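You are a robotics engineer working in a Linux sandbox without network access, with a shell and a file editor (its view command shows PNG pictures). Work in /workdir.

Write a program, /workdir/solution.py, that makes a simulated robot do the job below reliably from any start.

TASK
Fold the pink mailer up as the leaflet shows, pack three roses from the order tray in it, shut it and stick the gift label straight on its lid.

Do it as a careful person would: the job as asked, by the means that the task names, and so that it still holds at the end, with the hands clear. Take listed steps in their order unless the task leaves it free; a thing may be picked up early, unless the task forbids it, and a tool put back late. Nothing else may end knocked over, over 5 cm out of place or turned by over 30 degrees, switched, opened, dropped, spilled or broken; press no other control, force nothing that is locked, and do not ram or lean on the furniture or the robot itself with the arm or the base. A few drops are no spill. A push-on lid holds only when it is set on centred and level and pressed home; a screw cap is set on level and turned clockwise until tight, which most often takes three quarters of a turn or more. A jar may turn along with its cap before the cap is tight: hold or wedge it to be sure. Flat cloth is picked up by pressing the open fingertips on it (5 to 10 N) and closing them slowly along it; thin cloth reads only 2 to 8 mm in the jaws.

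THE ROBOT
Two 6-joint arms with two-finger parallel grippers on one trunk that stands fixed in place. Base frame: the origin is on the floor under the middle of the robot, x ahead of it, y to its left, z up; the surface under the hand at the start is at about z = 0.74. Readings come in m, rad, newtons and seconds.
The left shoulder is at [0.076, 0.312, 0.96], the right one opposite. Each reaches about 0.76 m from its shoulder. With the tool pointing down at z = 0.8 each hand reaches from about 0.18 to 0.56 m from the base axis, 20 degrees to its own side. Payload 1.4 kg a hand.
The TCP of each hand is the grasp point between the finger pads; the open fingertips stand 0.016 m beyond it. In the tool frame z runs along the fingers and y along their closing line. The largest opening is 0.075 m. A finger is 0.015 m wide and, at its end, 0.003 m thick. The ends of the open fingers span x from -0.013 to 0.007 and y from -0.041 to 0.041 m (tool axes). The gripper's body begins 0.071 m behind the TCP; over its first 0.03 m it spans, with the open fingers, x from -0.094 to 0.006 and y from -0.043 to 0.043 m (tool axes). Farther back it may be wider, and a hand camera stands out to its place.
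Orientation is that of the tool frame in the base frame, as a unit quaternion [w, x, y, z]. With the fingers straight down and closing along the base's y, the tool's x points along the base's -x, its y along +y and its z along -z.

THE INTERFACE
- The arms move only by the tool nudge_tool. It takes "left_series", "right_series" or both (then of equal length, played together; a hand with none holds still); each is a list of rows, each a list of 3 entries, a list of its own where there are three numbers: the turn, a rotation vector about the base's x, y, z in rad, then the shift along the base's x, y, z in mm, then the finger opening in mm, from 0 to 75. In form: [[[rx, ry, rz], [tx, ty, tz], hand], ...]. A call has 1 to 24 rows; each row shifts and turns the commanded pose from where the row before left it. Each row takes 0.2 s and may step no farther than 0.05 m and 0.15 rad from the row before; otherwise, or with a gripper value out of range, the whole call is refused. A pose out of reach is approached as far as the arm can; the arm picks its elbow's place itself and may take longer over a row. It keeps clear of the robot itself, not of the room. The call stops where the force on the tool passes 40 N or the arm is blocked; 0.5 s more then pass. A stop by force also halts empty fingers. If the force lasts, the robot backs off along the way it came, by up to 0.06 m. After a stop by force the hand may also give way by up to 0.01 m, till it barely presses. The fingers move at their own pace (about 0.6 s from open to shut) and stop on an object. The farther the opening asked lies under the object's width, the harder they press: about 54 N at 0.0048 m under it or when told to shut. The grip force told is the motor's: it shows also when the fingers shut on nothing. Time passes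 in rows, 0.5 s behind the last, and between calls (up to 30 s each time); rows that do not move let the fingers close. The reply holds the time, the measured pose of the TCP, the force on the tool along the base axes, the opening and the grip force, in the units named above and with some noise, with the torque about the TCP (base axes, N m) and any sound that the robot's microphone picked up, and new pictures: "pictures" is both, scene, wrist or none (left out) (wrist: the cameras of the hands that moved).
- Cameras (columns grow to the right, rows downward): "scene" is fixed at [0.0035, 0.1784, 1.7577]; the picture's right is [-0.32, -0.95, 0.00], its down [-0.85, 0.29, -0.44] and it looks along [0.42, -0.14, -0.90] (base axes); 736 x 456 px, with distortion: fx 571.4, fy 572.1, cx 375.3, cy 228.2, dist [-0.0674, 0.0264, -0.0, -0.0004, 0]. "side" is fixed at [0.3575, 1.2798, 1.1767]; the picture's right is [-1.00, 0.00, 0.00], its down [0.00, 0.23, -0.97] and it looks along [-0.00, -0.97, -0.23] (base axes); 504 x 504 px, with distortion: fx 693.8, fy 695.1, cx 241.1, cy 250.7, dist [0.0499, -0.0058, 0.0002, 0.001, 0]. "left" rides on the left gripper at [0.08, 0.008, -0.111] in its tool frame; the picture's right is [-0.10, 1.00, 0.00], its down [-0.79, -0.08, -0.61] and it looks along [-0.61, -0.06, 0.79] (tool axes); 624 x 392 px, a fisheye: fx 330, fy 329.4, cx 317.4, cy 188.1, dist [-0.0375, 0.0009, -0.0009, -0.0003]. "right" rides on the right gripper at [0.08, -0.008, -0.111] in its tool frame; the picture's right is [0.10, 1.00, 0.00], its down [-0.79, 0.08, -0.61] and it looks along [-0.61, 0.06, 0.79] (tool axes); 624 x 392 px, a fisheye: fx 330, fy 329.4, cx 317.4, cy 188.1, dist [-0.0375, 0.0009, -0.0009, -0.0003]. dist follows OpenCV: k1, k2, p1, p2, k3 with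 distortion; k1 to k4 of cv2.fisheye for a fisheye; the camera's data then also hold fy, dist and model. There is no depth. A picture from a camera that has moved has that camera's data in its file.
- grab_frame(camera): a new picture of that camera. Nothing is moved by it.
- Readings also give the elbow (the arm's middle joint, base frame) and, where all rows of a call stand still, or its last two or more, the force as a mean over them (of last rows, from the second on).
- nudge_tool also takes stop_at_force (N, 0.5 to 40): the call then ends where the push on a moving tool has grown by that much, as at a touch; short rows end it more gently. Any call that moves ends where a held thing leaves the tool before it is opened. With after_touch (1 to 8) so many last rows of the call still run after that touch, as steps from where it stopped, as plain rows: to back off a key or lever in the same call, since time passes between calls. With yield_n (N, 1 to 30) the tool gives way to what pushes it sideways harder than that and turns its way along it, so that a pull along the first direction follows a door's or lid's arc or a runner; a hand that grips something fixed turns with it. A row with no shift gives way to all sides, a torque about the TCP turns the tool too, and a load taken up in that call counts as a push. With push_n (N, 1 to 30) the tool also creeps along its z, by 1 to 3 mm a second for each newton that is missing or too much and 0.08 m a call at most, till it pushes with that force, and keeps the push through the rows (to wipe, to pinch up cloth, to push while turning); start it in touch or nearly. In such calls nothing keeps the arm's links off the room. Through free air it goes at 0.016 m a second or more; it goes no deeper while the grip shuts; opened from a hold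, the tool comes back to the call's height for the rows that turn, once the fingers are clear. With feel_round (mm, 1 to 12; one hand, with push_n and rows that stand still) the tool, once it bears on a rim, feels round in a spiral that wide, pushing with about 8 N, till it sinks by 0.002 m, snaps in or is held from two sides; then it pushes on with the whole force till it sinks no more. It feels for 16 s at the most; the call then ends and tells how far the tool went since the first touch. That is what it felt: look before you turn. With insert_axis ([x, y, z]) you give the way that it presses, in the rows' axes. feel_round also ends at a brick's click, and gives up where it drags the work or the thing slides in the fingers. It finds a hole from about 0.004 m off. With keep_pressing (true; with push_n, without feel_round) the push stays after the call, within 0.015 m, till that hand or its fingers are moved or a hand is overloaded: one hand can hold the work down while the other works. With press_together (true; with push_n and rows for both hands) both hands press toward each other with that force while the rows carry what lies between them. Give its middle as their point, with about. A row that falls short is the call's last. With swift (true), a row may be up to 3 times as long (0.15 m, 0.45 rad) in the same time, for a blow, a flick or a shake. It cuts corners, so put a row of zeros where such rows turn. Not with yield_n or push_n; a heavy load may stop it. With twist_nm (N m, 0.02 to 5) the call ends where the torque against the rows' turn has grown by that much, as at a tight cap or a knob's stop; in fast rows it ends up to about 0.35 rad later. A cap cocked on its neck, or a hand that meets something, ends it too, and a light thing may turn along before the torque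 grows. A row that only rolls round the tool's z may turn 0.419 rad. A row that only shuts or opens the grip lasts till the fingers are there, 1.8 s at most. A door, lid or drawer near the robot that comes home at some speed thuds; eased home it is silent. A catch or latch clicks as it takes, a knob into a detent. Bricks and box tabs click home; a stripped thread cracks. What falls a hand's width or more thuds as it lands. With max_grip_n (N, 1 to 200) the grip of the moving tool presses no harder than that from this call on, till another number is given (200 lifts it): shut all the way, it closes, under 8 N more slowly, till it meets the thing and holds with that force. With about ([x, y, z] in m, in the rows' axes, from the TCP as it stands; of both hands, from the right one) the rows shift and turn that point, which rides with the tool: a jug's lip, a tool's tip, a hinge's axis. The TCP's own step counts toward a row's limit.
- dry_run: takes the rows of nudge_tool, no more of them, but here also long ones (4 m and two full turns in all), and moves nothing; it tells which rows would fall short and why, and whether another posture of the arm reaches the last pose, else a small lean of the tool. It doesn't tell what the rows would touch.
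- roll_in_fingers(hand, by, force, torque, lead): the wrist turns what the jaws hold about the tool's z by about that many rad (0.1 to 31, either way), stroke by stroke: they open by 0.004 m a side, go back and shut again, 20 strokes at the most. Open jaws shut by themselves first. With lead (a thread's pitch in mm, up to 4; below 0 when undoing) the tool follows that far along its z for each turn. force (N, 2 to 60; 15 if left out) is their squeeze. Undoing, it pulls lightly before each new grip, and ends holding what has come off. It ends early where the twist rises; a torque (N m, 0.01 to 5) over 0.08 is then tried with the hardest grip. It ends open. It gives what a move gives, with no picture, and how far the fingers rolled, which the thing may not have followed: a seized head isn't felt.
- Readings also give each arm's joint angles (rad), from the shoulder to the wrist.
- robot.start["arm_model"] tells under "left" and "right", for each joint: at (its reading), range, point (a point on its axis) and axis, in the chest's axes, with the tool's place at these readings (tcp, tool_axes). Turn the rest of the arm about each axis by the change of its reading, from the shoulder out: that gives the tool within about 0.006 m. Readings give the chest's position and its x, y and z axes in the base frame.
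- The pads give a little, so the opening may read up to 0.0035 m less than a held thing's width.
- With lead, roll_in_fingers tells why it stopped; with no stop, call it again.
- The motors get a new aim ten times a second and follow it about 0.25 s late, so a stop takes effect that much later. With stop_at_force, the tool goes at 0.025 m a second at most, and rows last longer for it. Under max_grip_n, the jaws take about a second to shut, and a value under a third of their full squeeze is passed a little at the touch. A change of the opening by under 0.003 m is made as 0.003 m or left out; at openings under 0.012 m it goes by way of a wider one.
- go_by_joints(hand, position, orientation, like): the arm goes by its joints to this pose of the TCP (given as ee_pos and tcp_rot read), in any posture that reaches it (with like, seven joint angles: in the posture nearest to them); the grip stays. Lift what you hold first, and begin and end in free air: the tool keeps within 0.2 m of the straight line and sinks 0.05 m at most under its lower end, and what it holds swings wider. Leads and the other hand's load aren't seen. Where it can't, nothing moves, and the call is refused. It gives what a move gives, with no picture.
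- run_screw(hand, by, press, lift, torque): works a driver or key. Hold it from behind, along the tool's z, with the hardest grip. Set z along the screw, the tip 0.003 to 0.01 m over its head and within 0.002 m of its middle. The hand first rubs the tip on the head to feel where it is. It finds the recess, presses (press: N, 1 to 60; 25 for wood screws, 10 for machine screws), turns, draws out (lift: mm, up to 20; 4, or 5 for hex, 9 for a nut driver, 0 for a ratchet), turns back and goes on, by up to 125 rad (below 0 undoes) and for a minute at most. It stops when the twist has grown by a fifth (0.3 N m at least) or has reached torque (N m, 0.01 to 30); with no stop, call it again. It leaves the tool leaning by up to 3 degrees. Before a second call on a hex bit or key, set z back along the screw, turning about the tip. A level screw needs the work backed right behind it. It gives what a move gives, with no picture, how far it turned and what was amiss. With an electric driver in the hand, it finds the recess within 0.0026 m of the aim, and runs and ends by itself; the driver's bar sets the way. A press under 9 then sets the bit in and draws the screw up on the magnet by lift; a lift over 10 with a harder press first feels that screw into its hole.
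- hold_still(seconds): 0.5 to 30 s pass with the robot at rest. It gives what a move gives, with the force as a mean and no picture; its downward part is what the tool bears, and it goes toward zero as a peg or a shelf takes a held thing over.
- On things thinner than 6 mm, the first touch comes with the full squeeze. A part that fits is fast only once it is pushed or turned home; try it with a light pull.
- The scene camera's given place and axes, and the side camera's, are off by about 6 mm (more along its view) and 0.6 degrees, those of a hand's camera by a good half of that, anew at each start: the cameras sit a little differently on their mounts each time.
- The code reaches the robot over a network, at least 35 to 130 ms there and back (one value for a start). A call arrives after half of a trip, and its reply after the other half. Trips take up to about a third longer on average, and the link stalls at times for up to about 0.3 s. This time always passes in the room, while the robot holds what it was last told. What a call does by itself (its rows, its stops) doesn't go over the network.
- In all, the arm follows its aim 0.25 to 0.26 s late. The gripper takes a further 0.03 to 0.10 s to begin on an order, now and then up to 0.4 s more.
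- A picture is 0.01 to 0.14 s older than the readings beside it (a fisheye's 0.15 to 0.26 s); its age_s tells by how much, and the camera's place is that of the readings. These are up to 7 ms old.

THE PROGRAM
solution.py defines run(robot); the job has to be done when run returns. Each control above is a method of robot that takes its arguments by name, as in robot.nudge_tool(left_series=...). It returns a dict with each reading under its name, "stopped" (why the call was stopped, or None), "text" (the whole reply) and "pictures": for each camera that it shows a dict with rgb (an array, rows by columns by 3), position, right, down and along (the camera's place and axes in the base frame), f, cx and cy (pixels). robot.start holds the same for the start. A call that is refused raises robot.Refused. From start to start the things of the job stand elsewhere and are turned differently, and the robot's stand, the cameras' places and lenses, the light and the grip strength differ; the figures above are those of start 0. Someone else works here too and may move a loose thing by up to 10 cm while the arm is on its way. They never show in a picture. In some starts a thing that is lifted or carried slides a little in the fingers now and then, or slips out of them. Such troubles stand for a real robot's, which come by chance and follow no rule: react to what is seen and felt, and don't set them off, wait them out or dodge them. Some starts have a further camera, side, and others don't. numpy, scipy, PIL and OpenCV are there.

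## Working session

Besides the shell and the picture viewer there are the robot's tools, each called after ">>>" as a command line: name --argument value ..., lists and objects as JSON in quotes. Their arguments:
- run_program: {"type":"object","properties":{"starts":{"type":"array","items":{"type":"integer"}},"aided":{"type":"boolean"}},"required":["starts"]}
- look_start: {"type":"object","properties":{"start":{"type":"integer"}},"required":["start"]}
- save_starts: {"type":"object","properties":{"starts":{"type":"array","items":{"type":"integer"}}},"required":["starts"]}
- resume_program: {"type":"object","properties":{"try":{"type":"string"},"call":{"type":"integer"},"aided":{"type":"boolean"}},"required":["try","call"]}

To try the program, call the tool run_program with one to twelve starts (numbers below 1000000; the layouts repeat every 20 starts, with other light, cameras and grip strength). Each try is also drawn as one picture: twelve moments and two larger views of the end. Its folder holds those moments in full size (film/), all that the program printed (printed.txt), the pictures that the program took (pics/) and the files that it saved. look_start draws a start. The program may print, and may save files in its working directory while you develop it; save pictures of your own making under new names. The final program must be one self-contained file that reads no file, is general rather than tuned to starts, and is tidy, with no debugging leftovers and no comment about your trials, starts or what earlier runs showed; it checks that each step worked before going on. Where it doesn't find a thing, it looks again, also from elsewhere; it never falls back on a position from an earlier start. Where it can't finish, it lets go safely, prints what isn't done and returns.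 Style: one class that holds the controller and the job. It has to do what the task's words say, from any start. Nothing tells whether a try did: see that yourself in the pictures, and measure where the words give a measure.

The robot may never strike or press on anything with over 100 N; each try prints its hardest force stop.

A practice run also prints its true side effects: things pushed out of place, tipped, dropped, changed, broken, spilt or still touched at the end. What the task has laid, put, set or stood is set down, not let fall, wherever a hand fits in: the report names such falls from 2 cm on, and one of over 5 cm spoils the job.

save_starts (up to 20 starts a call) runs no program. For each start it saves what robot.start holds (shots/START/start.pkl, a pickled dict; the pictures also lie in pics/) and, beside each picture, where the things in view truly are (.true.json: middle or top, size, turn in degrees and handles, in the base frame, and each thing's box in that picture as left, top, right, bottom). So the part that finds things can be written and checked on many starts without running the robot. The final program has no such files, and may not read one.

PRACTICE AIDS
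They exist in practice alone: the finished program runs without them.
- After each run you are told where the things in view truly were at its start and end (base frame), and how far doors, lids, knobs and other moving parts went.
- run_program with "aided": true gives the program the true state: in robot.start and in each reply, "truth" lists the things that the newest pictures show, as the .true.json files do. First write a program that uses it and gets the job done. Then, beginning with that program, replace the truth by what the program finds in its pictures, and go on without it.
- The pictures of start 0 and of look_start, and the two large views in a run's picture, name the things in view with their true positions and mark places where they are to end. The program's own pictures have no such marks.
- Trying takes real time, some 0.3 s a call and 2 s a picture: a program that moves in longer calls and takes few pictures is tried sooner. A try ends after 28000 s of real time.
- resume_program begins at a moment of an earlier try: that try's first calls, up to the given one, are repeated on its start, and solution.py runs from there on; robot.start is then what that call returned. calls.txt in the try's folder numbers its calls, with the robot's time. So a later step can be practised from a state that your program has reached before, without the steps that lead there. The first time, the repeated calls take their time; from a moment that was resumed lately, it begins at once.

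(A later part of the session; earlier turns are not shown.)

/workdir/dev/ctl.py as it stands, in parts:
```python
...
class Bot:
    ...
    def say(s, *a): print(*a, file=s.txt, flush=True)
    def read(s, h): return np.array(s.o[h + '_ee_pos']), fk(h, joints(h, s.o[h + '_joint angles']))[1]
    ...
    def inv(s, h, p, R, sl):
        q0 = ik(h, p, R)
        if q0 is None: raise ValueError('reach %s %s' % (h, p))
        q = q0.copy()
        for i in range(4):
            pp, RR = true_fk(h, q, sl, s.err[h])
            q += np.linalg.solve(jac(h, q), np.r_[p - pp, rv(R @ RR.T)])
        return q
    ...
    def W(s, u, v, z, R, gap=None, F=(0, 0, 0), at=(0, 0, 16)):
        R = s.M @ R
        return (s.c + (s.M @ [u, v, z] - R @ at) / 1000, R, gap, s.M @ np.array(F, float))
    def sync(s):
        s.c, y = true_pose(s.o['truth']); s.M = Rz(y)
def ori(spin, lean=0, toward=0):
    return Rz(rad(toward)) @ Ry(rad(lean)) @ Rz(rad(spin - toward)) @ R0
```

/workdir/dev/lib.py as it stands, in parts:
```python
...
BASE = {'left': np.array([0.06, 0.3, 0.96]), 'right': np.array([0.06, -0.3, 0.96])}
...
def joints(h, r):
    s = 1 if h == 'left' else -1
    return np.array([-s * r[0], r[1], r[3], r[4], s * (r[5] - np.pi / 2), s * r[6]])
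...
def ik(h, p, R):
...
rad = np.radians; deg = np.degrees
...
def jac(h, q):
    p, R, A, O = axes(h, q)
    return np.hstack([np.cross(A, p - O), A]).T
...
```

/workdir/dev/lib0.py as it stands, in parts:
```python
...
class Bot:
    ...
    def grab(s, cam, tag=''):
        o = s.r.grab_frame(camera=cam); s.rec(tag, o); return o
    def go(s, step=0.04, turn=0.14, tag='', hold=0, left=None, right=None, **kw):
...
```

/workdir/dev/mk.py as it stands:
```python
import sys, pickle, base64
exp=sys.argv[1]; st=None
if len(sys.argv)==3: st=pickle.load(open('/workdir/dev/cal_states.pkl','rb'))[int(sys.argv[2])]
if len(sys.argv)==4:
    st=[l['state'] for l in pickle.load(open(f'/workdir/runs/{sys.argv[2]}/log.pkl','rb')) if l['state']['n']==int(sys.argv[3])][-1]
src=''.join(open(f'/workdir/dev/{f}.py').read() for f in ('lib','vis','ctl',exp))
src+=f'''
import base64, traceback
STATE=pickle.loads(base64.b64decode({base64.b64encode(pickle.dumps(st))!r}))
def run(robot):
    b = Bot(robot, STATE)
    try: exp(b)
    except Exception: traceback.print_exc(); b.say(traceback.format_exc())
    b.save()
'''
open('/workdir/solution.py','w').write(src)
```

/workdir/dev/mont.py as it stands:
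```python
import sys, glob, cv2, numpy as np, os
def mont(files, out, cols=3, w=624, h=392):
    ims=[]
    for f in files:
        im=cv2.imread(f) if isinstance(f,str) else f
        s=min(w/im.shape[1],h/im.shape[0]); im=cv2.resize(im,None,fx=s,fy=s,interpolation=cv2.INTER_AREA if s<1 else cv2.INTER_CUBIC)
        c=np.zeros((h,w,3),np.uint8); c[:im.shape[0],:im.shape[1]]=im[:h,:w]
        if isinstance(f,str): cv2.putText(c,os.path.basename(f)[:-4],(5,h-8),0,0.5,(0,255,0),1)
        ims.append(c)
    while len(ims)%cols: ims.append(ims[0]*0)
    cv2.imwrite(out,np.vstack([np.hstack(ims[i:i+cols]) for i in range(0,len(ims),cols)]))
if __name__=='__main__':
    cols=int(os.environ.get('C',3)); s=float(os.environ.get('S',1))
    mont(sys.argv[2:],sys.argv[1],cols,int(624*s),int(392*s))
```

>>> run_program --starts '[5]' --aided true

```text
start 5: the program ran to its end; ended at 20 s after 14 calls; force stops 0; side effects: gift mailer is still touched; picture: runs/007_start5/film.png
truly, at the start (base frame, m): pink mailer middle [0.375, -0.074, 0.741], turned -93.0 degrees; rose middle [0.431, 0.299, 0.769], turned -173.0 degrees; pink mailer inside top [0.379, -0.075, 0.743], turned -93.0 degrees; rose middle [0.396, 0.232, 0.769], turned 117.0 degrees; rose middle [0.507, 0.288, 0.769], turned -103.0 degrees; gift label middle [0.42, -0.405, 0.815], turned -66.0 degrees; pink mailer front wall middle [0.293, -0.07, 0.741], turned to -0.0 degrees (shut 90.0, open 0.0); pink mailer right front ear middle [0.288, -0.178, 0.741], turned to -0.0 degrees (shut 90.0, open 0.0); pink mailer right outer wall middle [0.369, -0.191, 0.741], turned to 0.0 degrees (shut 90.0, open 0.0); pink mailer right wall top middle [0.367, -0.223, 0.741], turned to -0.0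 degrees (shut 90.0, open 0.0); pink mailer right inner wall middle [0.365, -0.254, 0.741], turned to -0.0 degrees (shut 90.0, open 0.0); pink mailer back wall middle [0.458, -0.079, 0.741], turned to -0.0 degrees (shut 90.0, open 0.0); pink mailer right back ear middle [0.45, -0.187, 0.741], turned to 0.0 degrees (shut 90.0, open 0.0); pink mailer left front ear middle [0.3, 0.038, 0.741], turned to -0.0 degrees (shut 90.0, open 0.0); pink mailer left outer wall middle [0.381, 0.043, 0.741], turned to 0.0 degrees (shut 90.0, open 0.0); pink mailer left wall top middle [0.383, 0.074, 0.741], turned to -0.0 degrees (shut 90.0, open 0.0)
truly, at the end (base frame, m): pink mailer middle [0.375, -0.074, 0.741], turned -93.0 degrees; rose middle [0.431, 0.299, 0.769], turned -173.0 degrees; pink mailer inside top [0.379, -0.074, 0.743], turned -93.0 degrees; rose middle [0.396, 0.232, 0.769], turned 117.0 degrees; rose middle [0.507, 0.288, 0.769], turned -103.0 degrees; gift label middle [0.42, -0.405, 0.815], turned -66.0 degrees; pink mailer right outer wall middle [0.369, -0.191, 0.742], turned to 0.0 degrees (shut 90.0, open 0.0); pink mailer right back ear middle [0.45, -0.187, 0.741], turned to 0.0 degrees (shut 90.0, open 0.0); pink mailer left front ear middle [0.301, 0.039, 0.742], turned to -0.0 degrees (shut 90.0, open 0.0); pink mailer front wall middle [0.293, -0.069, 0.742], turned to 1.0 degrees (shut 90.0, open 0.0); pink mailer back wall middle [0.458, -0.079, 0.741], turned to 0.0 degrees (shut 90.0, open 0.0); pink mailer right wall top middle [0.367, -0.223, 0.742], turned to -0.0 degrees (shut 90.0, open 0.0); pink mailer right inner wall middle [0.365, -0.254, 0.742], turned to -0.0 degrees (shut 90.0, open 0.0); pink mailer right front ear middle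 [0.288, -0.178, 0.742], turned to 0.0 degrees (shut 90.0, open 0.0); pink mailer left outer wall middle [0.382, 0.043, 0.742], turned to -0.0 degrees (shut 90.0, open 0.0); pink mailer right lid wing middle [0.534, -0.181, 0.741], turned to 0.0 degrees (shut 90.0, open 0.0)
truly, parts that move: pink mailer front wall turns from 90 (shut) to 0 (open) degrees: -0 at the start, -0 to 1 on the way, 1 at the end; pink mailer right front ear turns from 90 (shut) to 0 (open) degrees: -0 at the start, -0 to -0 on the way, 0 at the end; pink mailer right outer wall turns from 90 (shut) to 0 (open) degrees: 0 at the start, 0 to 0 on the way, 0 at the end; pink mailer right wall top turns from 90 (shut) to 0 (open) degrees: -0 at the start, -0 to -0 on the way, -0 at the end; pink mailer right inner wall turns from 90 (shut) to 0 (open) degrees: -0 at the start, -0 to -0 on the way, -0 at the end; pink mailer back wall turns from 90 (shut) to 0 (open) degrees: -0 at the start, -0 to -0 on the way, 0 at the end; pink mailer right back ear turns from 90 (shut) to 0 (open) degrees: 0 at the start, 0 to 0 on the way, 0 at the end; pink mailer left front ear turns from 90 (shut) to 0 (open) degrees: -0 at the start, -0 to -0 on the way, -0 at the end
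```

```bash
cd /workdir; d=$(ls -dt runs/* | head -1); cat $d/log.txt; cd $d/pics; python3 /workdir/dev/mont.py /workdir/tmp/a.png $(ls *_left.png | tail -3)
```

```text
1 ap l tip=[-111.2, 59.1, 21.2] d=[-5.7, 4.1, -2.9] F=[0, 0, 2] g=39.9 [0.375, -0.074, 0.741] y-3 t0 
1 ap r tip=[29.3, -61.9, 13.1] d=[-0.7, -1.9, -1.9] F=[0, 1, 1] g=30.3 
2 press l tip=[-110.0, 58.4, 7.7] d=[-4.6, 3.4, -1.4] F=[1, -1, 2] g=39.9 [0.375, -0.074, 0.741] y-3 t0 
2 press r tip=[30.4, -62.1, 7.1] d=[0.4, -2.1, 4.1] F=[-2, -1, 12] g=29.9 
3 down l tip=[-109.6, 57.6, 4.2] d=[-4.1, 2.6, 1.0] F=[-1, 0, 4] g=39.9 [0.375, -0.074, 0.741] y-3 t0 
4 slide l tip=[-92.5, 58.4, 3.8] d=[-1.1, 3.4, 0.2] F=[-2, 3, 1] g=39.9 [0.375, -0.074, 0.741] y-3 t0 
5 push l tip=[-91.0, 58.5, 4.2] d=[0.4, 3.5, 0.5] F=[-4, 3, 0] g=40.1 [0.375, -0.074, 0.742] y-3 t0 
6 arc5 l tip=[-90.5, 58.4, 5.3] d=[0.7, 3.4, -3.9] F=[-1, 0, -3] g=40.1 [0.375, -0.074, 0.742] y-3 t0 fw=1 
7 arc10 l tip=[-83.8, 54.1, 15.0] d=[6.8, -0.9, 1.0] F=[-1, 0, -3] g=39.9 [0.375, -0.074, 0.741] y-3 t0 fw=1 
8 arc20 l tip=[-81.2, 52.6, 22.6] d=[6.8, -2.4, -1.0] F=[-1, 0, -2] g=39.9 [0.375, -0.074, 0.741] y-3 t0 fw=1 
9 arc30 l tip=[-77.1, 52.8, 30.5] d=[6.7, -2.2, -2.2] F=[0, 1, -3] g=39.9 [0.375, -0.074, 0.741] y-3 t0 fw=1 
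10 arc40 l tip=[-73.1, 55.5, 37.7] d=[5.0, 0.5, -3.1] F=[-1, 1, -3] g=39.9 [0.375, -0.074, 0.741] y-3 t0 fw=1 
11 arc50 l tip=[-67.6, 56.1, 43.4] d=[3.5, 1.1, -4.4] F=[-1, 0, -2] g=39.9 [0.375, -0.074, 0.741] y-3 t0 fw=1 
12 grab left [0.375, -0.074, 0.741] y-3 t0 fw=1 
13 off l tip=[-106.5, 61.9, 31.8] d=[-1.1, 6.9, -2.3] F=[2, -3, -1] g=39.9 [0.375, -0.074, 0.741] y-3 t0 fw=1 
14 grab left [0.375, -0.074, 0.741] y-3 t0 fw=1 
```

View /workdir/tmp/a.png

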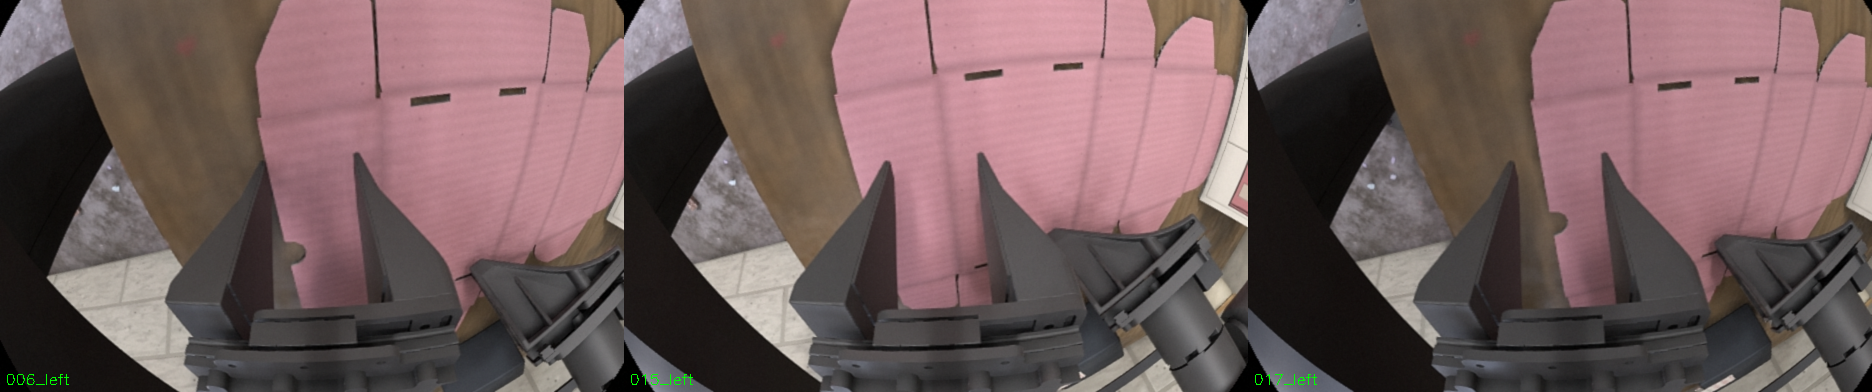

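```bash
cd /workdir; cat > dev/e4.py <<'E'
def exp(b):
    b.sync(); W = b.W
    RH = ori(30, 20, -50)
    b.go(right=[W(30, -60, 100, RH, 0), W(30, -60, 15, RH)], left=W(-125, 55, 100, ori(-90, 12, 180), 40), tag='ap', hold=2, pictures='wrist')
    b.go(right=[W(30, -60, 3, RH), W(30, -60, 3, RH, F=(0, 0, -18))], step=0.005, tag='press')
    for lean, f in ((12, 4), (30, 4), (45, 4), (12, 8), (30, 8), (45, 8), (3, 8)):
        RL = ori(-90, lean, 180); G = 40 if lean > 5 else 75
        at = (0, -G / 2, 16); b.say('--- lean', lean, 'f', f)
        b.go(left=W(-122, 55, 15, RL, G, at=at), tag='ap')
        b.go(left=[W(-122, 55, -1, RL, at=at), W(-111, 55, -0.5, RL, at=at), W(-111, 55, -0.5, RL, F=(f, 0, 0), at=at)], step=0.003, tag='push')
        for a in (3, 6, 10, 15):
            c, s = np.cos(rad(a)), np.sin(rad(a))
            b.go(left=W(-54 - 57 * c, 55, 57 * s, RL, F=(f * c, 0, -f * s), at=at), step=0.003, tag='arc%d' % a)
        if b.ang['fw'] > 6: break
    for a in (20, 30, 40, 50):
        c, s = np.cos(rad(a)), np.sin(rad(a))
        b.go(left=W(-54 - 57 * c, 55, 57 * s, RL, F=(f * c, 0, -f * s), at=at), step=0.003, tag='arc%d' % a)
    b.grab('left')
    b.go(left=W(-125, 55, 30, RL, at=at), step=0.01, tag='off')
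    b.grab('left')
E
python3 dev/mk.py e4 5
```

```text
(no output)
```

>>> run_program --starts '[5]' --aided true

```text
start 5: the program ran to its end; ended at 70 s after 51 calls; force stops 0; side effects: gift mailer is still touched; picture: runs/008_start5/film.png
truly, at the start (base frame, m): pink mailer middle [0.375, -0.074, 0.741], turned -93.0 degrees; rose middle [0.431, 0.299, 0.769], turned -173.0 degrees; pink mailer inside top [0.379, -0.075, 0.743], turned -93.0 degrees; rose middle [0.396, 0.232, 0.769], turned 117.0 degrees; rose middle [0.507, 0.288, 0.769], turned -103.0 degrees; gift label middle [0.42, -0.405, 0.815], turned -66.0 degrees; pink mailer front wall middle [0.293, -0.07, 0.741], turned to -0.0 degrees (shut 90.0, open 0.0); pink mailer right front ear middle [0.288, -0.178, 0.741], turned to -0.0 degrees (shut 90.0, open 0.0); pink mailer right outer wall middle [0.369, -0.191, 0.741], turned to 0.0 degrees (shut 90.0, open 0.0); pink mailer right wall top middle [0.367, -0.223, 0.741], turned to -0.0 degrees (shut 90.0, open 0.0); pink mailer right inner wall middle [0.365, -0.254, 0.741], turned to -0.0 degrees (shut 90.0, open 0.0); pink mailer back wall middle [0.458, -0.079, 0.741], turned to -0.0 degrees (shut 90.0, open 0.0); pink mailer right back ear middle [0.45, -0.187, 0.741], turned to 0.0 degrees (shut 90.0, open 0.0); pink mailer left front ear middle [0.3, 0.038, 0.741], turned to -0.0 degrees (shut 90.0, open 0.0); pink mailer left outer wall middle [0.381, 0.043, 0.741], turned to 0.0 degrees (shut 90.0, open 0.0); pink mailer left wall top middle [0.383, 0.074, 0.741], turned to -0.0 degrees (shut 90.0, open 0.0)
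truly, at the end (base frame, m): pink mailer middle [0.376, -0.074, 0.741], turned -93.0 degrees; rose middle [0.431, 0.299, 0.769], turned -173.0 degrees; pink mailer inside top [0.38, -0.074, 0.743], turned -93.0 degrees; rose middle [0.396, 0.232, 0.769], turned 117.0 degrees; rose middle [0.507, 0.288, 0.769], turned -103.0 degrees; gift label middle [0.42, -0.405, 0.815], turned -66.0 degrees; pink mailer right outer wall middle [0.369, -0.191, 0.741], turned to 0.0 degrees (shut 90.0, open 0.0); pink mailer right back ear middle [0.45, -0.187, 0.741], turned to 0.0 degrees (shut 90.0, open 0.0); pink mailer back wall middle [0.458, -0.079, 0.741], turned to 0.0 degrees (shut 90.0, open 0.0); pink mailer right wall top middle [0.367, -0.223, 0.742], turned to -0.0 degrees (shut 90.0, open 0.0); pink mailer right inner wall middle [0.365, -0.254, 0.742], turned to -0.0 degrees (shut 90.0, open 0.0); pink mailer right front ear middle [0.288, -0.178, 0.741], turned to 0.0 degrees (shut 90.0, open 0.0); pink mailer left front ear middle [0.301, 0.039, 0.742], turned to 0.0 degrees (shut 90.0, open 0.0); pink mailer front wall middle [0.294, -0.069, 0.742], turned to -0.0 degrees (shut 90.0, open 0.0); pink mailer right lid wing middle [0.534, -0.181, 0.741], turned to 0.0 degrees (shut 90.0, open 0.0); pink mailer lid middle [0.539, -0.084, 0.742], turned to -0.0 degrees (shut 90.0, open 0.0)
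truly, parts that move: pink mailer front wall turns from 90 (shut) to 0 (open) degrees: -0 at the start, -0 to -0 on the way, -0 at the end; pink mailer right front ear turns from 90 (shut) to 0 (open) degrees: -0 at the start, -0 to -0 on the way, 0 at the end; pink mailer right outer wall turns from 90 (shut) to 0 (open) degrees: 0 at the start, 0 to 0 on the way, 0 at the end; pink mailer right wall top turns from 90 (shut) to 0 (open) degrees: -0 at the start, -0 to -0 on the way, -0 at the end; pink mailer right inner wall turns from 90 (shut) to 0 (open) degrees: -0 at the start, -0 to -0 on the way, -0 at the end; pink mailer back wall turns from 90 (shut) to 0 (open) degrees: -0 at the start, -0 to -0 on the way, 0 at the end; pink mailer right back ear turns from 90 (shut) to 0 (open) degrees: 0 at the start, 0 to 0 on the way, 0 at the end; pink mailer left front ear turns from 90 (shut) to 0 (open) degrees: -0 at the start, -0 to -0 on the way, 0 at the end
```

```bash
cd /workdir; d=$(ls -dt runs/* | head -1); cat $d/log.txt
```

```text
1 ap l tip=[-125.9, 54.6, 97.7] d=[-0.9, -0.4, -2.3] F=[-2, 5, 0] g=39.9 [0.375, -0.074, 0.741] y-3 t0 
1 ap r tip=[28.0, -62.0, 12.7] d=[-2.0, -2.0, -2.3] F=[0, 1, 1] g=0.0 
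2 press r tip=[31.2, -62.1, 0.7] d=[1.2, -2.1, -2.3] F=[1, 0, 20] g=0.0 [0.375, -0.074, 0.741] y-3 t0 
--- lean 12 f 4
3 ap l tip=[-108.4, 64.4, 18.8] d=[-6.0, 9.4, -0.4] F=[0, -2, 1] g=39.9 [0.375, -0.074, 0.741] y-3 t0 
4 push l tip=[-89.9, 59.6, 5.7] d=[1.5, 4.6, 2.0] F=[-4, 3, 1] g=40.1 [0.375, -0.074, 0.741] y-3 t0 
5 arc3 l tip=[-75.6, 53.4, 12.6] d=[15.8, -1.6, 5.4] F=[0, -1, -2] g=39.9 [0.376, -0.074, 0.741] y-3 t0 
6 arc6 l tip=[-74.7, 53.6, 13.2] d=[16.4, -1.4, 3.1] F=[1, 0, -2] g=39.9 [0.376, -0.074, 0.741] y-3 t0 
7 arc10 l tip=[-73.7, 51.5, 17.2] d=[16.9, -3.5, 3.2] F=[-1, -1, -2] g=39.9 [0.376, -0.074, 0.741] y-3 t0 
8 arc15 l tip=[-71.4, 49.8, 21.8] d=[18.1, -5.2, 2.9] F=[-1, -2, -2] g=39.9 [0.376, -0.074, 0.741] y-3 t0 
--- lean 30 f 4
9 ap l tip=[-108.3, 61.7, 21.4] d=[-3.6, 6.7, -3.6] F=[2, -2, -2] g=39.9 [0.376, -0.074, 0.741] y-3 t0 
10 push l tip=[-78.0, 52.6, 22.6] d=[15.7, -2.4, 13.1] F=[-1, 2, 1] g=39.9 [0.376, -0.074, 0.741] y-3 t0 
11 arc3 l tip=[-76.0, 52.9, 26.9] d=[17.6, -2.1, 13.9] F=[-1, 0, -3] g=39.9 [0.376, -0.074, 0.741] y-3 t0 
12 arc6 l tip=[-76.1, 50.6, 30.5] d=[17.3, -4.4, 14.6] F=[0, -1, -2] g=39.9 [0.376, -0.074, 0.741] y-3 t0 
13 arc10 l tip=[-77.0, 52.2, 31.9] d=[15.8, -2.8, 12.1] F=[0, 0, -2] g=39.9 [0.376, -0.074, 0.741] y-3 t0 
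14 arc15 l tip=[-77.1, 54.0, 35.8] d=[14.7, -1.0, 11.1] F=[0, 0, -3] g=39.9 [0.376, -0.074, 0.741] y-3 t0 
--- lean 45 f 4
   !! ["left hand out of reach, approached as far as the arm can: row 2 (row 2: the arm would meet the robot's body; short by 0.009 m and 0.035 rad)"]
15 ap l tip=[-98.6, 60.1, 34.1] d=[9.3, 5.1, 5.0] F=[0, 1, 1] g=39.9 [0.376, -0.074, 0.741] y-3 t0 
   !! ["left hand out of reach, approached as far as the arm can: row 3 (row 3: the arm would meet the robot's body; short by 0.003 m and 0.0 rad)"]
16 push l tip=[-97.4, 58.7, 34.6] d=[-0.5, 3.7, 21.0] F=[0, 0, 2] g=39.9 [0.376, -0.074, 0.741] y-3 t0 
17 arc3 l tip=[-95.5, 55.9, 41.9] d=[1.3, 0.9, 24.8] F=[2, -2, -1] g=39.9 [0.376, -0.074, 0.741] y-3 t0 
18 arc6 l tip=[-96.3, 58.6, 42.1] d=[0.2, 3.6, 22.0] F=[1, -1, -2] g=39.9 [0.376, -0.074, 0.741] y-3 t0 
19 arc10 l tip=[-96.1, 59.2, 47.0] d=[-0.1, 4.2, 23.0] F=[0, -1, -2] g=39.9 [0.376, -0.074, 0.741] y-3 t0 
20 arc15 l tip=[-96.6, 60.5, 49.2] d=[-1.6, 5.5, 20.3] F=[0, -1, -2] g=39.9 [0.376, -0.074, 0.741] y-3 t0 
--- lean 12 f 8
21 ap l tip=[-108.1, 59.0, 37.0] d=[-5.7, 4.0, 17.8] F=[-1, 3, 1] g=39.9 [0.376, -0.074, 0.741] y-3 t0 
22 push l tip=[-68.1, 57.7, 29.3] d=[23.3, 2.7, 25.7] F=[-3, 2, 0] g=39.9 [0.376, -0.074, 0.741] y-3 t0 
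23 arc3 l tip=[-63.9, 54.0, 38.8] d=[27.4, -1.0, 31.6] F=[-1, 0, -2] g=39.9 [0.376, -0.074, 0.741] y-3 t0 
24 arc6 l tip=[-63.5, 52.9, 39.2] d=[27.6, -2.1, 29.1] F=[0, 0, -2] g=39.9 [0.376, -0.074, 0.741] y-3 t0 
25 arc10 l tip=[-63.2, 52.5, 41.1] d=[27.4, -2.5, 27.0] F=[1, -1, -2] g=39.9 [0.376, -0.074, 0.741] y-3 t0 
26 arc15 l tip=[-61.9, 53.4, 45.5] d=[27.6, -1.6, 26.6] F=[-1, -1, -3] g=39.9 [0.376, -0.074, 0.741] y-3 t0 
--- lean 30 f 8
27 ap l tip=[-122.8, 65.1, 39.3] d=[-18.2, 10.1, 14.3] F=[2, -3, -2] g=39.9 [0.376, -0.074, 0.741] y-3 t0 
   !! ["left hand out of reach, approached as far as the arm can: row 1 (row 1: the arm would meet the robot's body; short by 0.021 m and 0.052 rad)"]
28 push l tip=[-122.6, 62.8, 39.8] d=[-28.9, 7.8, 30.3] F=[2, -3, -2] g=39.9 [0.376, -0.074, 0.741] y-3 t0 
29 arc3 l tip=[-120.1, 55.8, 58.2] d=[-26.5, 0.8, 45.2] F=[2, -2, -2] g=39.9 [0.376, -0.074, 0.741] y-3 t0 
30 arc6 l tip=[-120.7, 57.2, 60.1] d=[-27.4, 2.2, 44.2] F=[1, -2, -2] g=39.9 [0.376, -0.074, 0.741] y-3 t0 
31 arc10 l tip=[-121.7, 59.6, 62.7] d=[-28.9, 4.6, 42.8] F=[2, -2, -2] g=39.9 [0.376, -0.074, 0.741] y-3 t0 
32 arc15 l tip=[-124.0, 64.9, 62.6] d=[-32.3, 9.9, 37.9] F=[2, 0, -1] g=39.9 [0.376, -0.074, 0.741] y-3 t0 
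--- lean 45 f 8
   !! ["left hand out of reach, approached as far as the arm can: row 1 (row 1: the arm would meet the robot's body; short by 0.012 m and 0.017 rad)"]
33 ap l tip=[-133.4, 66.6, 62.7] d=[-25.5, 11.6, 33.6] F=[1, -3, -1] g=39.9 [0.376, -0.074, 0.741] y-3 t0 
34 push l tip=[-99.5, 63.6, 76.8] d=[-2.6, 8.6, 63.2] F=[0, 1, -1] g=39.9 [0.376, -0.074, 0.741] y-3 t0 
35 arc3 l tip=[-94.4, 54.4, 91.5] d=[2.4, -0.6, 74.3] F=[0, 0, -2] g=39.9 [0.376, -0.074, 0.741] y-3 t0 
36 arc6 l tip=[-94.6, 54.9, 93.5] d=[1.9, -0.1, 73.4] F=[-1, -1, -2] g=39.9 [0.376, -0.074, 0.741] y-3 t0 
37 arc10 l tip=[-95.2, 55.3, 95.4] d=[0.8, 0.3, 71.4] F=[-1, 0, -3] g=39.9 [0.376, -0.074, 0.741] y-3 t0 
38 arc15 l tip=[-94.3, 57.6, 98.2] d=[0.7, 2.6, 69.3] F=[0, 0, -3] g=39.9 [0.376, -0.074, 0.741] y-3 t0 
--- lean 3 f 8
39 ap l tip=[-95.9, 51.5, 79.9] d=[-11.4, -3.5, 62.9] F=[-3, 3, 0] g=75.0 [0.376, -0.074, 0.741] y-3 t0 
40 push l tip=[-49.3, 45.8, 79.6] d=[24.3, -9.2, 78.1] F=[-4, 4, 0] g=75.0 [0.376, -0.074, 0.741] y-3 t0 
41 arc3 l tip=[-41.0, 39.8, 87.4] d=[32.4, -15.2, 82.4] F=[-1, 0, -2] g=75.0 [0.376, -0.074, 0.741] y-3 t0 
42 arc6 l tip=[-41.0, 38.4, 87.7] d=[32.3, -16.6, 79.8] F=[2, -2, -1] g=75.0 [0.376, -0.074, 0.741] y-3 t0 
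43 arc10 l tip=[-41.8, 40.1, 88.0] d=[30.9, -14.9, 76.1] F=[0, -1, -2] g=75.0 [0.376, -0.074, 0.741] y-3 t0 
44 arc15 l tip=[-43.7, 42.3, 90.7] d=[27.9, -12.7, 73.9] F=[-1, -1, -2] g=75.0 [0.376, -0.074, 0.741] y-3 t0 
45 arc20 l tip=[-44.1, 42.1, 93.0] d=[26.0, -12.9, 71.5] F=[-1, 0, -2] g=75.0 [0.376, -0.074, 0.741] y-3 t0 
46 arc30 l tip=[-41.1, 43.1, 108.7] d=[24.8, -11.9, 78.2] F=[-2, 2, -1] g=75.0 [0.376, -0.074, 0.741] y-3 t0 
47 arc40 l tip=[-41.6, 43.2, 117.9] d=[18.6, -11.8, 79.3] F=[-5, 4, 0] g=75.0 [0.376, -0.074, 0.741] y-3 t0 
48 arc50 l tip=[-45.5, 50.3, 109.9] d=[7.7, -4.7, 64.3] F=[-6, 5, -1] g=75.0 [0.376, -0.074, 0.741] y-3 t0 
49 grab left [0.376, -0.074, 0.741] y-3 t0 
50 off l tip=[-107.9, 55.8, 98.3] d=[-20.3, 0.8, 66.3] F=[4, -4, 0] g=75.0 [0.376, -0.074, 0.741] y-3 t0 
51 grab left [0.376, -0.074, 0.741] y-3 t0 
```

```bash
cd /workdir; cat > tmp/kp.py <<'E'
exec(open('dev/lib.py').read())
def data(f,h,n=999):
    A=[];B=[]
    for l in pickle.load(open(f,'rb'))[:n]:
        if 't' not in l: continue
        cmd=l['state']['cmd'] if 'state' in l else l['cmd']
        q=joints(h,l[h+'_joint angles']); qc=ik(h,*cmd[h][:2])
        Ji=np.linalg.inv(jac(h,q).T)
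        A.append(np.c_[-Ji*(qc-q),Ji[:,1:4]]); B.append(np.r_[l[h+'_contact_force'],l[h+'_torque']])
    return A,B
for h in BASE:
    A=[];B=[]
    for f,n in (('003',999),('004',999),('005',999),('006',999),('007',999),('008',14)):
        a,b=data(f'runs/{f}_start5/log.pkl',h,n); A+=a;B+=b
    A=np.array(A);B=np.array(B); w=np.array([2,2,2,40,40,40.])
    x=np.linalg.lstsq((A*w[:,None]).reshape(-1,9),(B*w).ravel())[0]; print(h,x,np.std(A@x-B,0))
E
python3 tmp/kp.py
```

```text
left [ 0.1017  1.5908  1.7286  0.8839  1.4824  2.0411 -0.026  -0.0128 -0.0005] [1.6127 1.421  1.6266 0.0386 0.0386 0.0266]
right [18.9928 10.9557  1.3966  0.7395  2.4224 -0.6322 -1.0611 -0.6761  0.0657] [2.8243 1.8542 7.3988 0.1745 0.3315 0.1134]
```

```bash
cd /workdir; cat > tmp/kp.py <<'E'
exec(open('dev/lib.py').read())
for f,h,idx in (('003','right',[3,8,13,18,23,28,38,48,58]),('005','right',[0,3,7,14,16]),('008','right',[1]),('007','right',[1]),('006','right',[1]),('006','left',[11]),('008','left',[3])):
    L=pickle.load(open(f'runs/{f}_start5/log.pkl','rb'))
    for i in idx:
        l=L[i]
        cmd=l['state']['cmd'] if 'state' in l else l['cmd']
        q=joints(h,l[h+'_joint angles']); qc=ik(h,*cmd[h][:2]); J=jac(h,q)
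        w=np.r_[l[h+'_contact_force'],l[h+'_torque']]
        print(f,i,np.round((qc-q)*1000),'tau',np.round(-J.T@w,2),'read',w,'mine',np.round(-np.linalg.solve(J.T,(qc-q)*[80,80,80,10,10,10]),1))
E
python3 tmp/kp.py
```

```text
003 3 [ -7.  21. -18. -11.  -7.  12.] tau [-0.16 -0.7  -1.72 -1.33 -0.04 -0.06] read [-4.8  -2.3  -0.6  -0.02  0.08 -0.04] mine [-15.4  -6.4  -2.3   1.6  -3.4  -0.4]
003 8 [ -8.  25. -24.  15.  -7.  13.] tau [-0.29 -0.77 -1.98 -1.56 -0.07 -0.09] read [-6.3  -2.7  -0.8   0.04 -0.05 -0.03] mine [-23.   -9.6  -5.2   2.6  -5.4  -0.6]
003 13 [  5. -30.  15. -11.  -7.  -7.] tau [0.29 0.81 1.78 1.28 0.03 0.06] read [5.2  2.1  0.9  0.02 0.03 0.03] mine [17.6  7.8  1.4 -1.9  4.2  0.4]
003 18 [  6. -25.  11. -10.  -7. -12.] tau [ 0.17  0.47  1.75  1.42 -0.    0.1 ] read [ 5.3   2.7  -0.1   0.02  0.02  0.02] mine [13.   5.3  0.5 -1.3  3.2  0.4]
003 23 [ -9.  26. -23.  15.  -7.  10.] tau [-0.69 -0.48 -1.73 -1.43 -0.29 -0.04] read [-6.   -1.5  -0.1   0.04  0.01 -0.03] mine [-20.   -8.5  -4.1   2.3  -4.7  -0.5]
003 28 [  7.  23. -25.  17.  -7. -12.] tau [-0.2  -0.92 -2.06 -1.53 -0.06 -0.19] read [-5.7  -3.2  -1.1   0.07  0.03  0.05] mine [-19.3 -12.7  -5.    3.1  -4.6  -0.5]
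003 38 [ -9. -27.  12.  -7.  -7.  14.] tau [ 0.06  0.49  1.7   1.38 -0.12  0.13] read [ 5.2   2.7   0.    0.07  0.06 -0.01] mine [13.1  8.4  0.6 -1.9  3.3  0.3]
003 48 [  5.  -3. -28.  21.  -7.  -9.] tau [ 0.19 -0.62 -0.87 -0.44  0.12 -0.13] read [-1.7  -1.7  -1.4   0.05 -0.03  0.05] mine [-13.3  -8.1  -7.6   2.   -3.   -0.3]
003 58 [  5.  25.  12. -12.  -7.  -7.] tau [ 0.17  0.72  0.3  -0.2   0.02 -0.08] read [-0.1  -0.7   2.1   0.01  0.04  0.05] mine [-0.9 -1.7  4.6  0.3 -0.3 -0. ]
005 0 [ -2.  59.  22. -78.   1.   6.] tau [ 0.59  3.66  1.26 -0.69 -0.31  0.05] read [-3.   -1.3  12.6  -0.4  -0.61 -0.17] mine [-2.9  0.7 16.  -1.3 -0.6 -0. ]
005 3 [   5.   92.   27. -119.  -24.    6.] tau [ 0.93  6.6   2.36 -1.11 -0.65  0.06] read [-5.   -2.   22.4  -0.78 -1.12 -0.29] mine [-7.4  0.3 24.6 -1.7 -1.6 -0.4]
005 7 [  12.  109.   30. -144.  -38.    4.] tau [ 1.6   8.24  2.71 -1.56 -0.67  0.05] read [-7.3  -3.8  28.4  -0.98 -1.41 -0.4 ] mine [-9.6 -0.9 29.  -1.8 -2.  -0.6]
005 14 [ 30.  62.  26. -92.   4.  -8.] tau [ 2.38  5.23  2.09 -0.49  0.16 -0.01] read [-4.7  -6.3  16.9  -0.5  -0.99 -0.45] mine [-3.2 -7.8 17.6 -0.1 -0.3 -0. ]
005 16 [ 42.  58.  33. -92.  17.  -8.] tau [ 3.52  5.77  2.66 -0.14  0.6  -0.14] read [-4.8  -9.7  17.6  -0.51 -1.21 -0.54] mine [ -0.4 -11.6  17.1   0.5   0.5   0.2]
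008 1 [  -1.   99.   43. -130.  -81.   30.] tau [ 0.35  7.44  3.32 -1.14 -0.9   0.31] read [ 1.2  -0.4  20.4  -0.03  0.   -0.02] mine [ 0.8  0.3 22.  -0.3 -0.1  0.1]
007 1 [ -1.  71.  23. -76. -24.  16.] tau [-0.07  4.    1.16 -1.23 -0.44  0.25] read [-1.7  -0.5  12.3  -0.18 -0.05 -0.03] mine [-4.3 -1.  15.1 -0.2 -1.4 -0.3]
006 1 [ 1. 60. 32. -2.  4.  6.] tau [ 0.19  4.1   2.48  0.29  0.13 -0.  ] read [ 0.7   0.   11.3  -0.16 -0.01 -0.03] mine [ 0.  -0.3 14.2 -0.2  0.2 -0. ]
006 11 [-24.  29. -16. -19.   7.  22.] tau [-0.72  1.17 -0.76 -1.02  0.1   0.12] read [-3.5   4.3   6.1  -0.03 -0.01 -0.09] mine [-10.8   8.1   6.5  -1.   -2.5   1.1]
008 3 [ 14.  19. -22. -51.  44. -20.] tau [ 0.69 -0.67 -1.77 -1.2   0.35 -0.22] read [-4.3   3.1   0.9   0.07  0.08  0.05] mine [-8.4 10.2  4.  -2.4 -1.  -0.6]
```

```bash
cd /workdir; cat > dev/e4.py <<'E'
def exp(b):
    b.sync(); W = b.W
    RH = ori(30, 20, -50)
    b.go(right=[W(30, -60, 100, RH, 0), W(30, -60, 15, RH)], left=W(-125, 55, 100, ori(-90, 12, 180), 40), tag='ap', hold=2, pictures='wrist')
    b.go(right=[W(30, -60, 3, RH), W(30, -60, 3, RH, F=(0, 0, -18))], step=0.005, tag='press')
    for lean, f in ((12, 4), (30, 4), (3, 4), (12, 8), (30, 8), (3, 8)):
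        RL = ori(-90, lean, 180); G = 40 if lean > 5 else 75
        at = (0, -G / 2, 16); b.say('--- lean', lean, 'f', f)
        b.go(left=W(-122, 55, 15, RL, G, at=at), tag='ap')
        b.go(left=[W(-122, 55, 0, RL, at=at, F=(0, 0, -1.5)), W(-111, 55, 0, RL, at=at, F=(1, 0, -1.5))], step=0.003, tag='touch')
        b.go(left=[W(-111, 55, 0, RL, F=(x, 0, -1.5), at=at) for x in np.linspace(1, f, 8)], step=0.003, tag='push')
        b.go(left=[W(-111, 55, 0, RL, F=(f, 0, 0), at=at)], step=0.003, tag='unload')
        for a in (2, 4, 7, 12):
            c, s = np.cos(rad(a)), np.sin(rad(a))
            b.go(left=W(-54 - 57 * c, 55, 57 * s, RL, F=(f * c, 0, -f * s), at=at), step=0.003, tag='arc%d' % a)
        if b.ang['fw'] > 6: break
    else: return
    for a in (20, 30, 40, 50):
        c, s = np.cos(rad(a)), np.sin(rad(a))
        b.go(left=W(-54 - 57 * c, 55, 57 * s, RL, F=(f * c, 0, -f * s), at=at), step=0.003, tag='arc%d' % a)
    b.grab('left')
    b.go(left=W(-125, 55, 30, RL, at=at), step=0.01, tag='off')
    b.grab('left')
E
python3 dev/mk.py e4 5; python3 -c "
import cv2,numpy as np
d='runs/002_start5/pics/'
a=[cv2.imread(d+f)[170:320,230:420] for f in ('011_left.png','014_left.png','016_left.png')]
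cv2.imwrite('tmp/a.png',cv2.resize((255*(np.hstack(a)/255)**0.55).astype(np.uint8),None,fx=3.2,fy=3.2,interpolation=cv2.INTER_CUBIC))"
```

```text
(no output)
```

>>> run_program --starts '[5]' --aided true

```text
start 5: the program ran to its end; ended at 67 s after 50 calls; force stops 0; side effects: gift mailer is still touched; picture: runs/009_start5/film.png
truly, at the start (base frame, m): pink mailer middle [0.375, -0.074, 0.741], turned -93.0 degrees; rose middle [0.431, 0.299, 0.769], turned -173.0 degrees; pink mailer inside top [0.379, -0.075, 0.743], turned -93.0 degrees; rose middle [0.396, 0.232, 0.769], turned 117.0 degrees; rose middle [0.507, 0.288, 0.769], turned -103.0 degrees; gift label middle [0.42, -0.405, 0.815], turned -66.0 degrees; pink mailer front wall middle [0.293, -0.07, 0.741], turned to -0.0 degrees (shut 90.0, open 0.0); pink mailer right front ear middle [0.288, -0.178, 0.741], turned to -0.0 degrees (shut 90.0, open 0.0); pink mailer right outer wall middle [0.369, -0.191, 0.741], turned to 0.0 degrees (shut 90.0, open 0.0); pink mailer right wall top middle [0.367, -0.223, 0.741], turned to -0.0 degrees (shut 90.0, open 0.0); pink mailer right inner wall middle [0.365, -0.254, 0.741], turned to -0.0 degrees (shut 90.0, open 0.0); pink mailer back wall middle [0.458, -0.079, 0.741], turned to -0.0 degrees (shut 90.0, open 0.0); pink mailer right back ear middle [0.45, -0.187, 0.741], turned to 0.0 degrees (shut 90.0, open 0.0); pink mailer left front ear middle [0.3, 0.038, 0.741], turned to -0.0 degrees (shut 90.0, open 0.0); pink mailer left outer wall middle [0.381, 0.043, 0.741], turned to 0.0 degrees (shut 90.0, open 0.0); pink mailer left wall top middle [0.383, 0.074, 0.741], turned to -0.0 degrees (shut 90.0, open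 0.0)
truly, at the end (base frame, m): pink mailer middle [0.375, -0.074, 0.741], turned -93.0 degrees; rose middle [0.431, 0.299, 0.769], turned -173.0 degrees; pink mailer inside top [0.379, -0.074, 0.743], turned -93.0 degrees; rose middle [0.396, 0.232, 0.769], turned 117.0 degrees; rose middle [0.507, 0.288, 0.769], turned -103.0 degrees; gift label middle [0.42, -0.405, 0.815], turned -66.0 degrees; pink mailer right outer wall middle [0.369, -0.191, 0.741], turned to 0.0 degrees (shut 90.0, open 0.0); pink mailer right back ear middle [0.45, -0.187, 0.741], turned to 0.0 degrees (shut 90.0, open 0.0); pink mailer back wall middle [0.458, -0.079, 0.741], turned to 0.0 degrees (shut 90.0, open 0.0); pink mailer right wall top middle [0.367, -0.223, 0.742], turned to -0.0 degrees (shut 90.0, open 0.0); pink mailer front wall middle [0.293, -0.07, 0.742], turned to 0.9 degrees (shut 90.0, open 0.0); pink mailer left front ear middle [0.3, 0.039, 0.742], turned to -0.0 degrees (shut 90.0, open 0.0); pink mailer right inner wall middle [0.365, -0.254, 0.742], turned to -0.0 degrees (shut 90.0, open 0.0); pink mailer right front ear middle [0.288, -0.178, 0.742], turned to -0.0 degrees (shut 90.0, open 0.0); pink mailer left outer wall middle [0.382, 0.043, 0.742], turned to -0.0 degrees (shut 90.0, open 0.0); pink mailer right lid wing middle [0.534, -0.181, 0.741], turned to 0.0 degrees (shut 90.0, open 0.0)
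truly, parts that move: pink mailer front wall turns from 90 (shut) to 0 (open) degrees: -0 at the start, -0 to 2.3 on the way, 0.9 at the end; pink mailer right front ear turns from 90 (shut) to 0 (open) degrees: -0 at the start, -0 to -0 on the way, -0 at the end; pink mailer right outer wall turns from 90 (shut) to 0 (open) degrees: 0 at the start, 0 to 0 on the way, 0 at the end; pink mailer right wall top turns from 90 (shut) to 0 (open) degrees: -0 at the start, -0 to -0 on the way, -0 at the end; pink mailer right inner wall turns from 90 (shut) to 0 (open) degrees: -0 at the start, -0 to -0 on the way, -0 at the end; pink mailer back wall turns from 90 (shut) to 0 (open) degrees: -0 at the start, -0 to -0 on the way, 0 at the end; pink mailer right back ear turns from 90 (shut) to 0 (open) degrees: 0 at the start, 0 to 0 on the way, 0 at the end; pink mailer left front ear turns from 90 (shut) to 0 (open) degrees: -0 at the start, -0 to -0 on the way, -0 at the end
```

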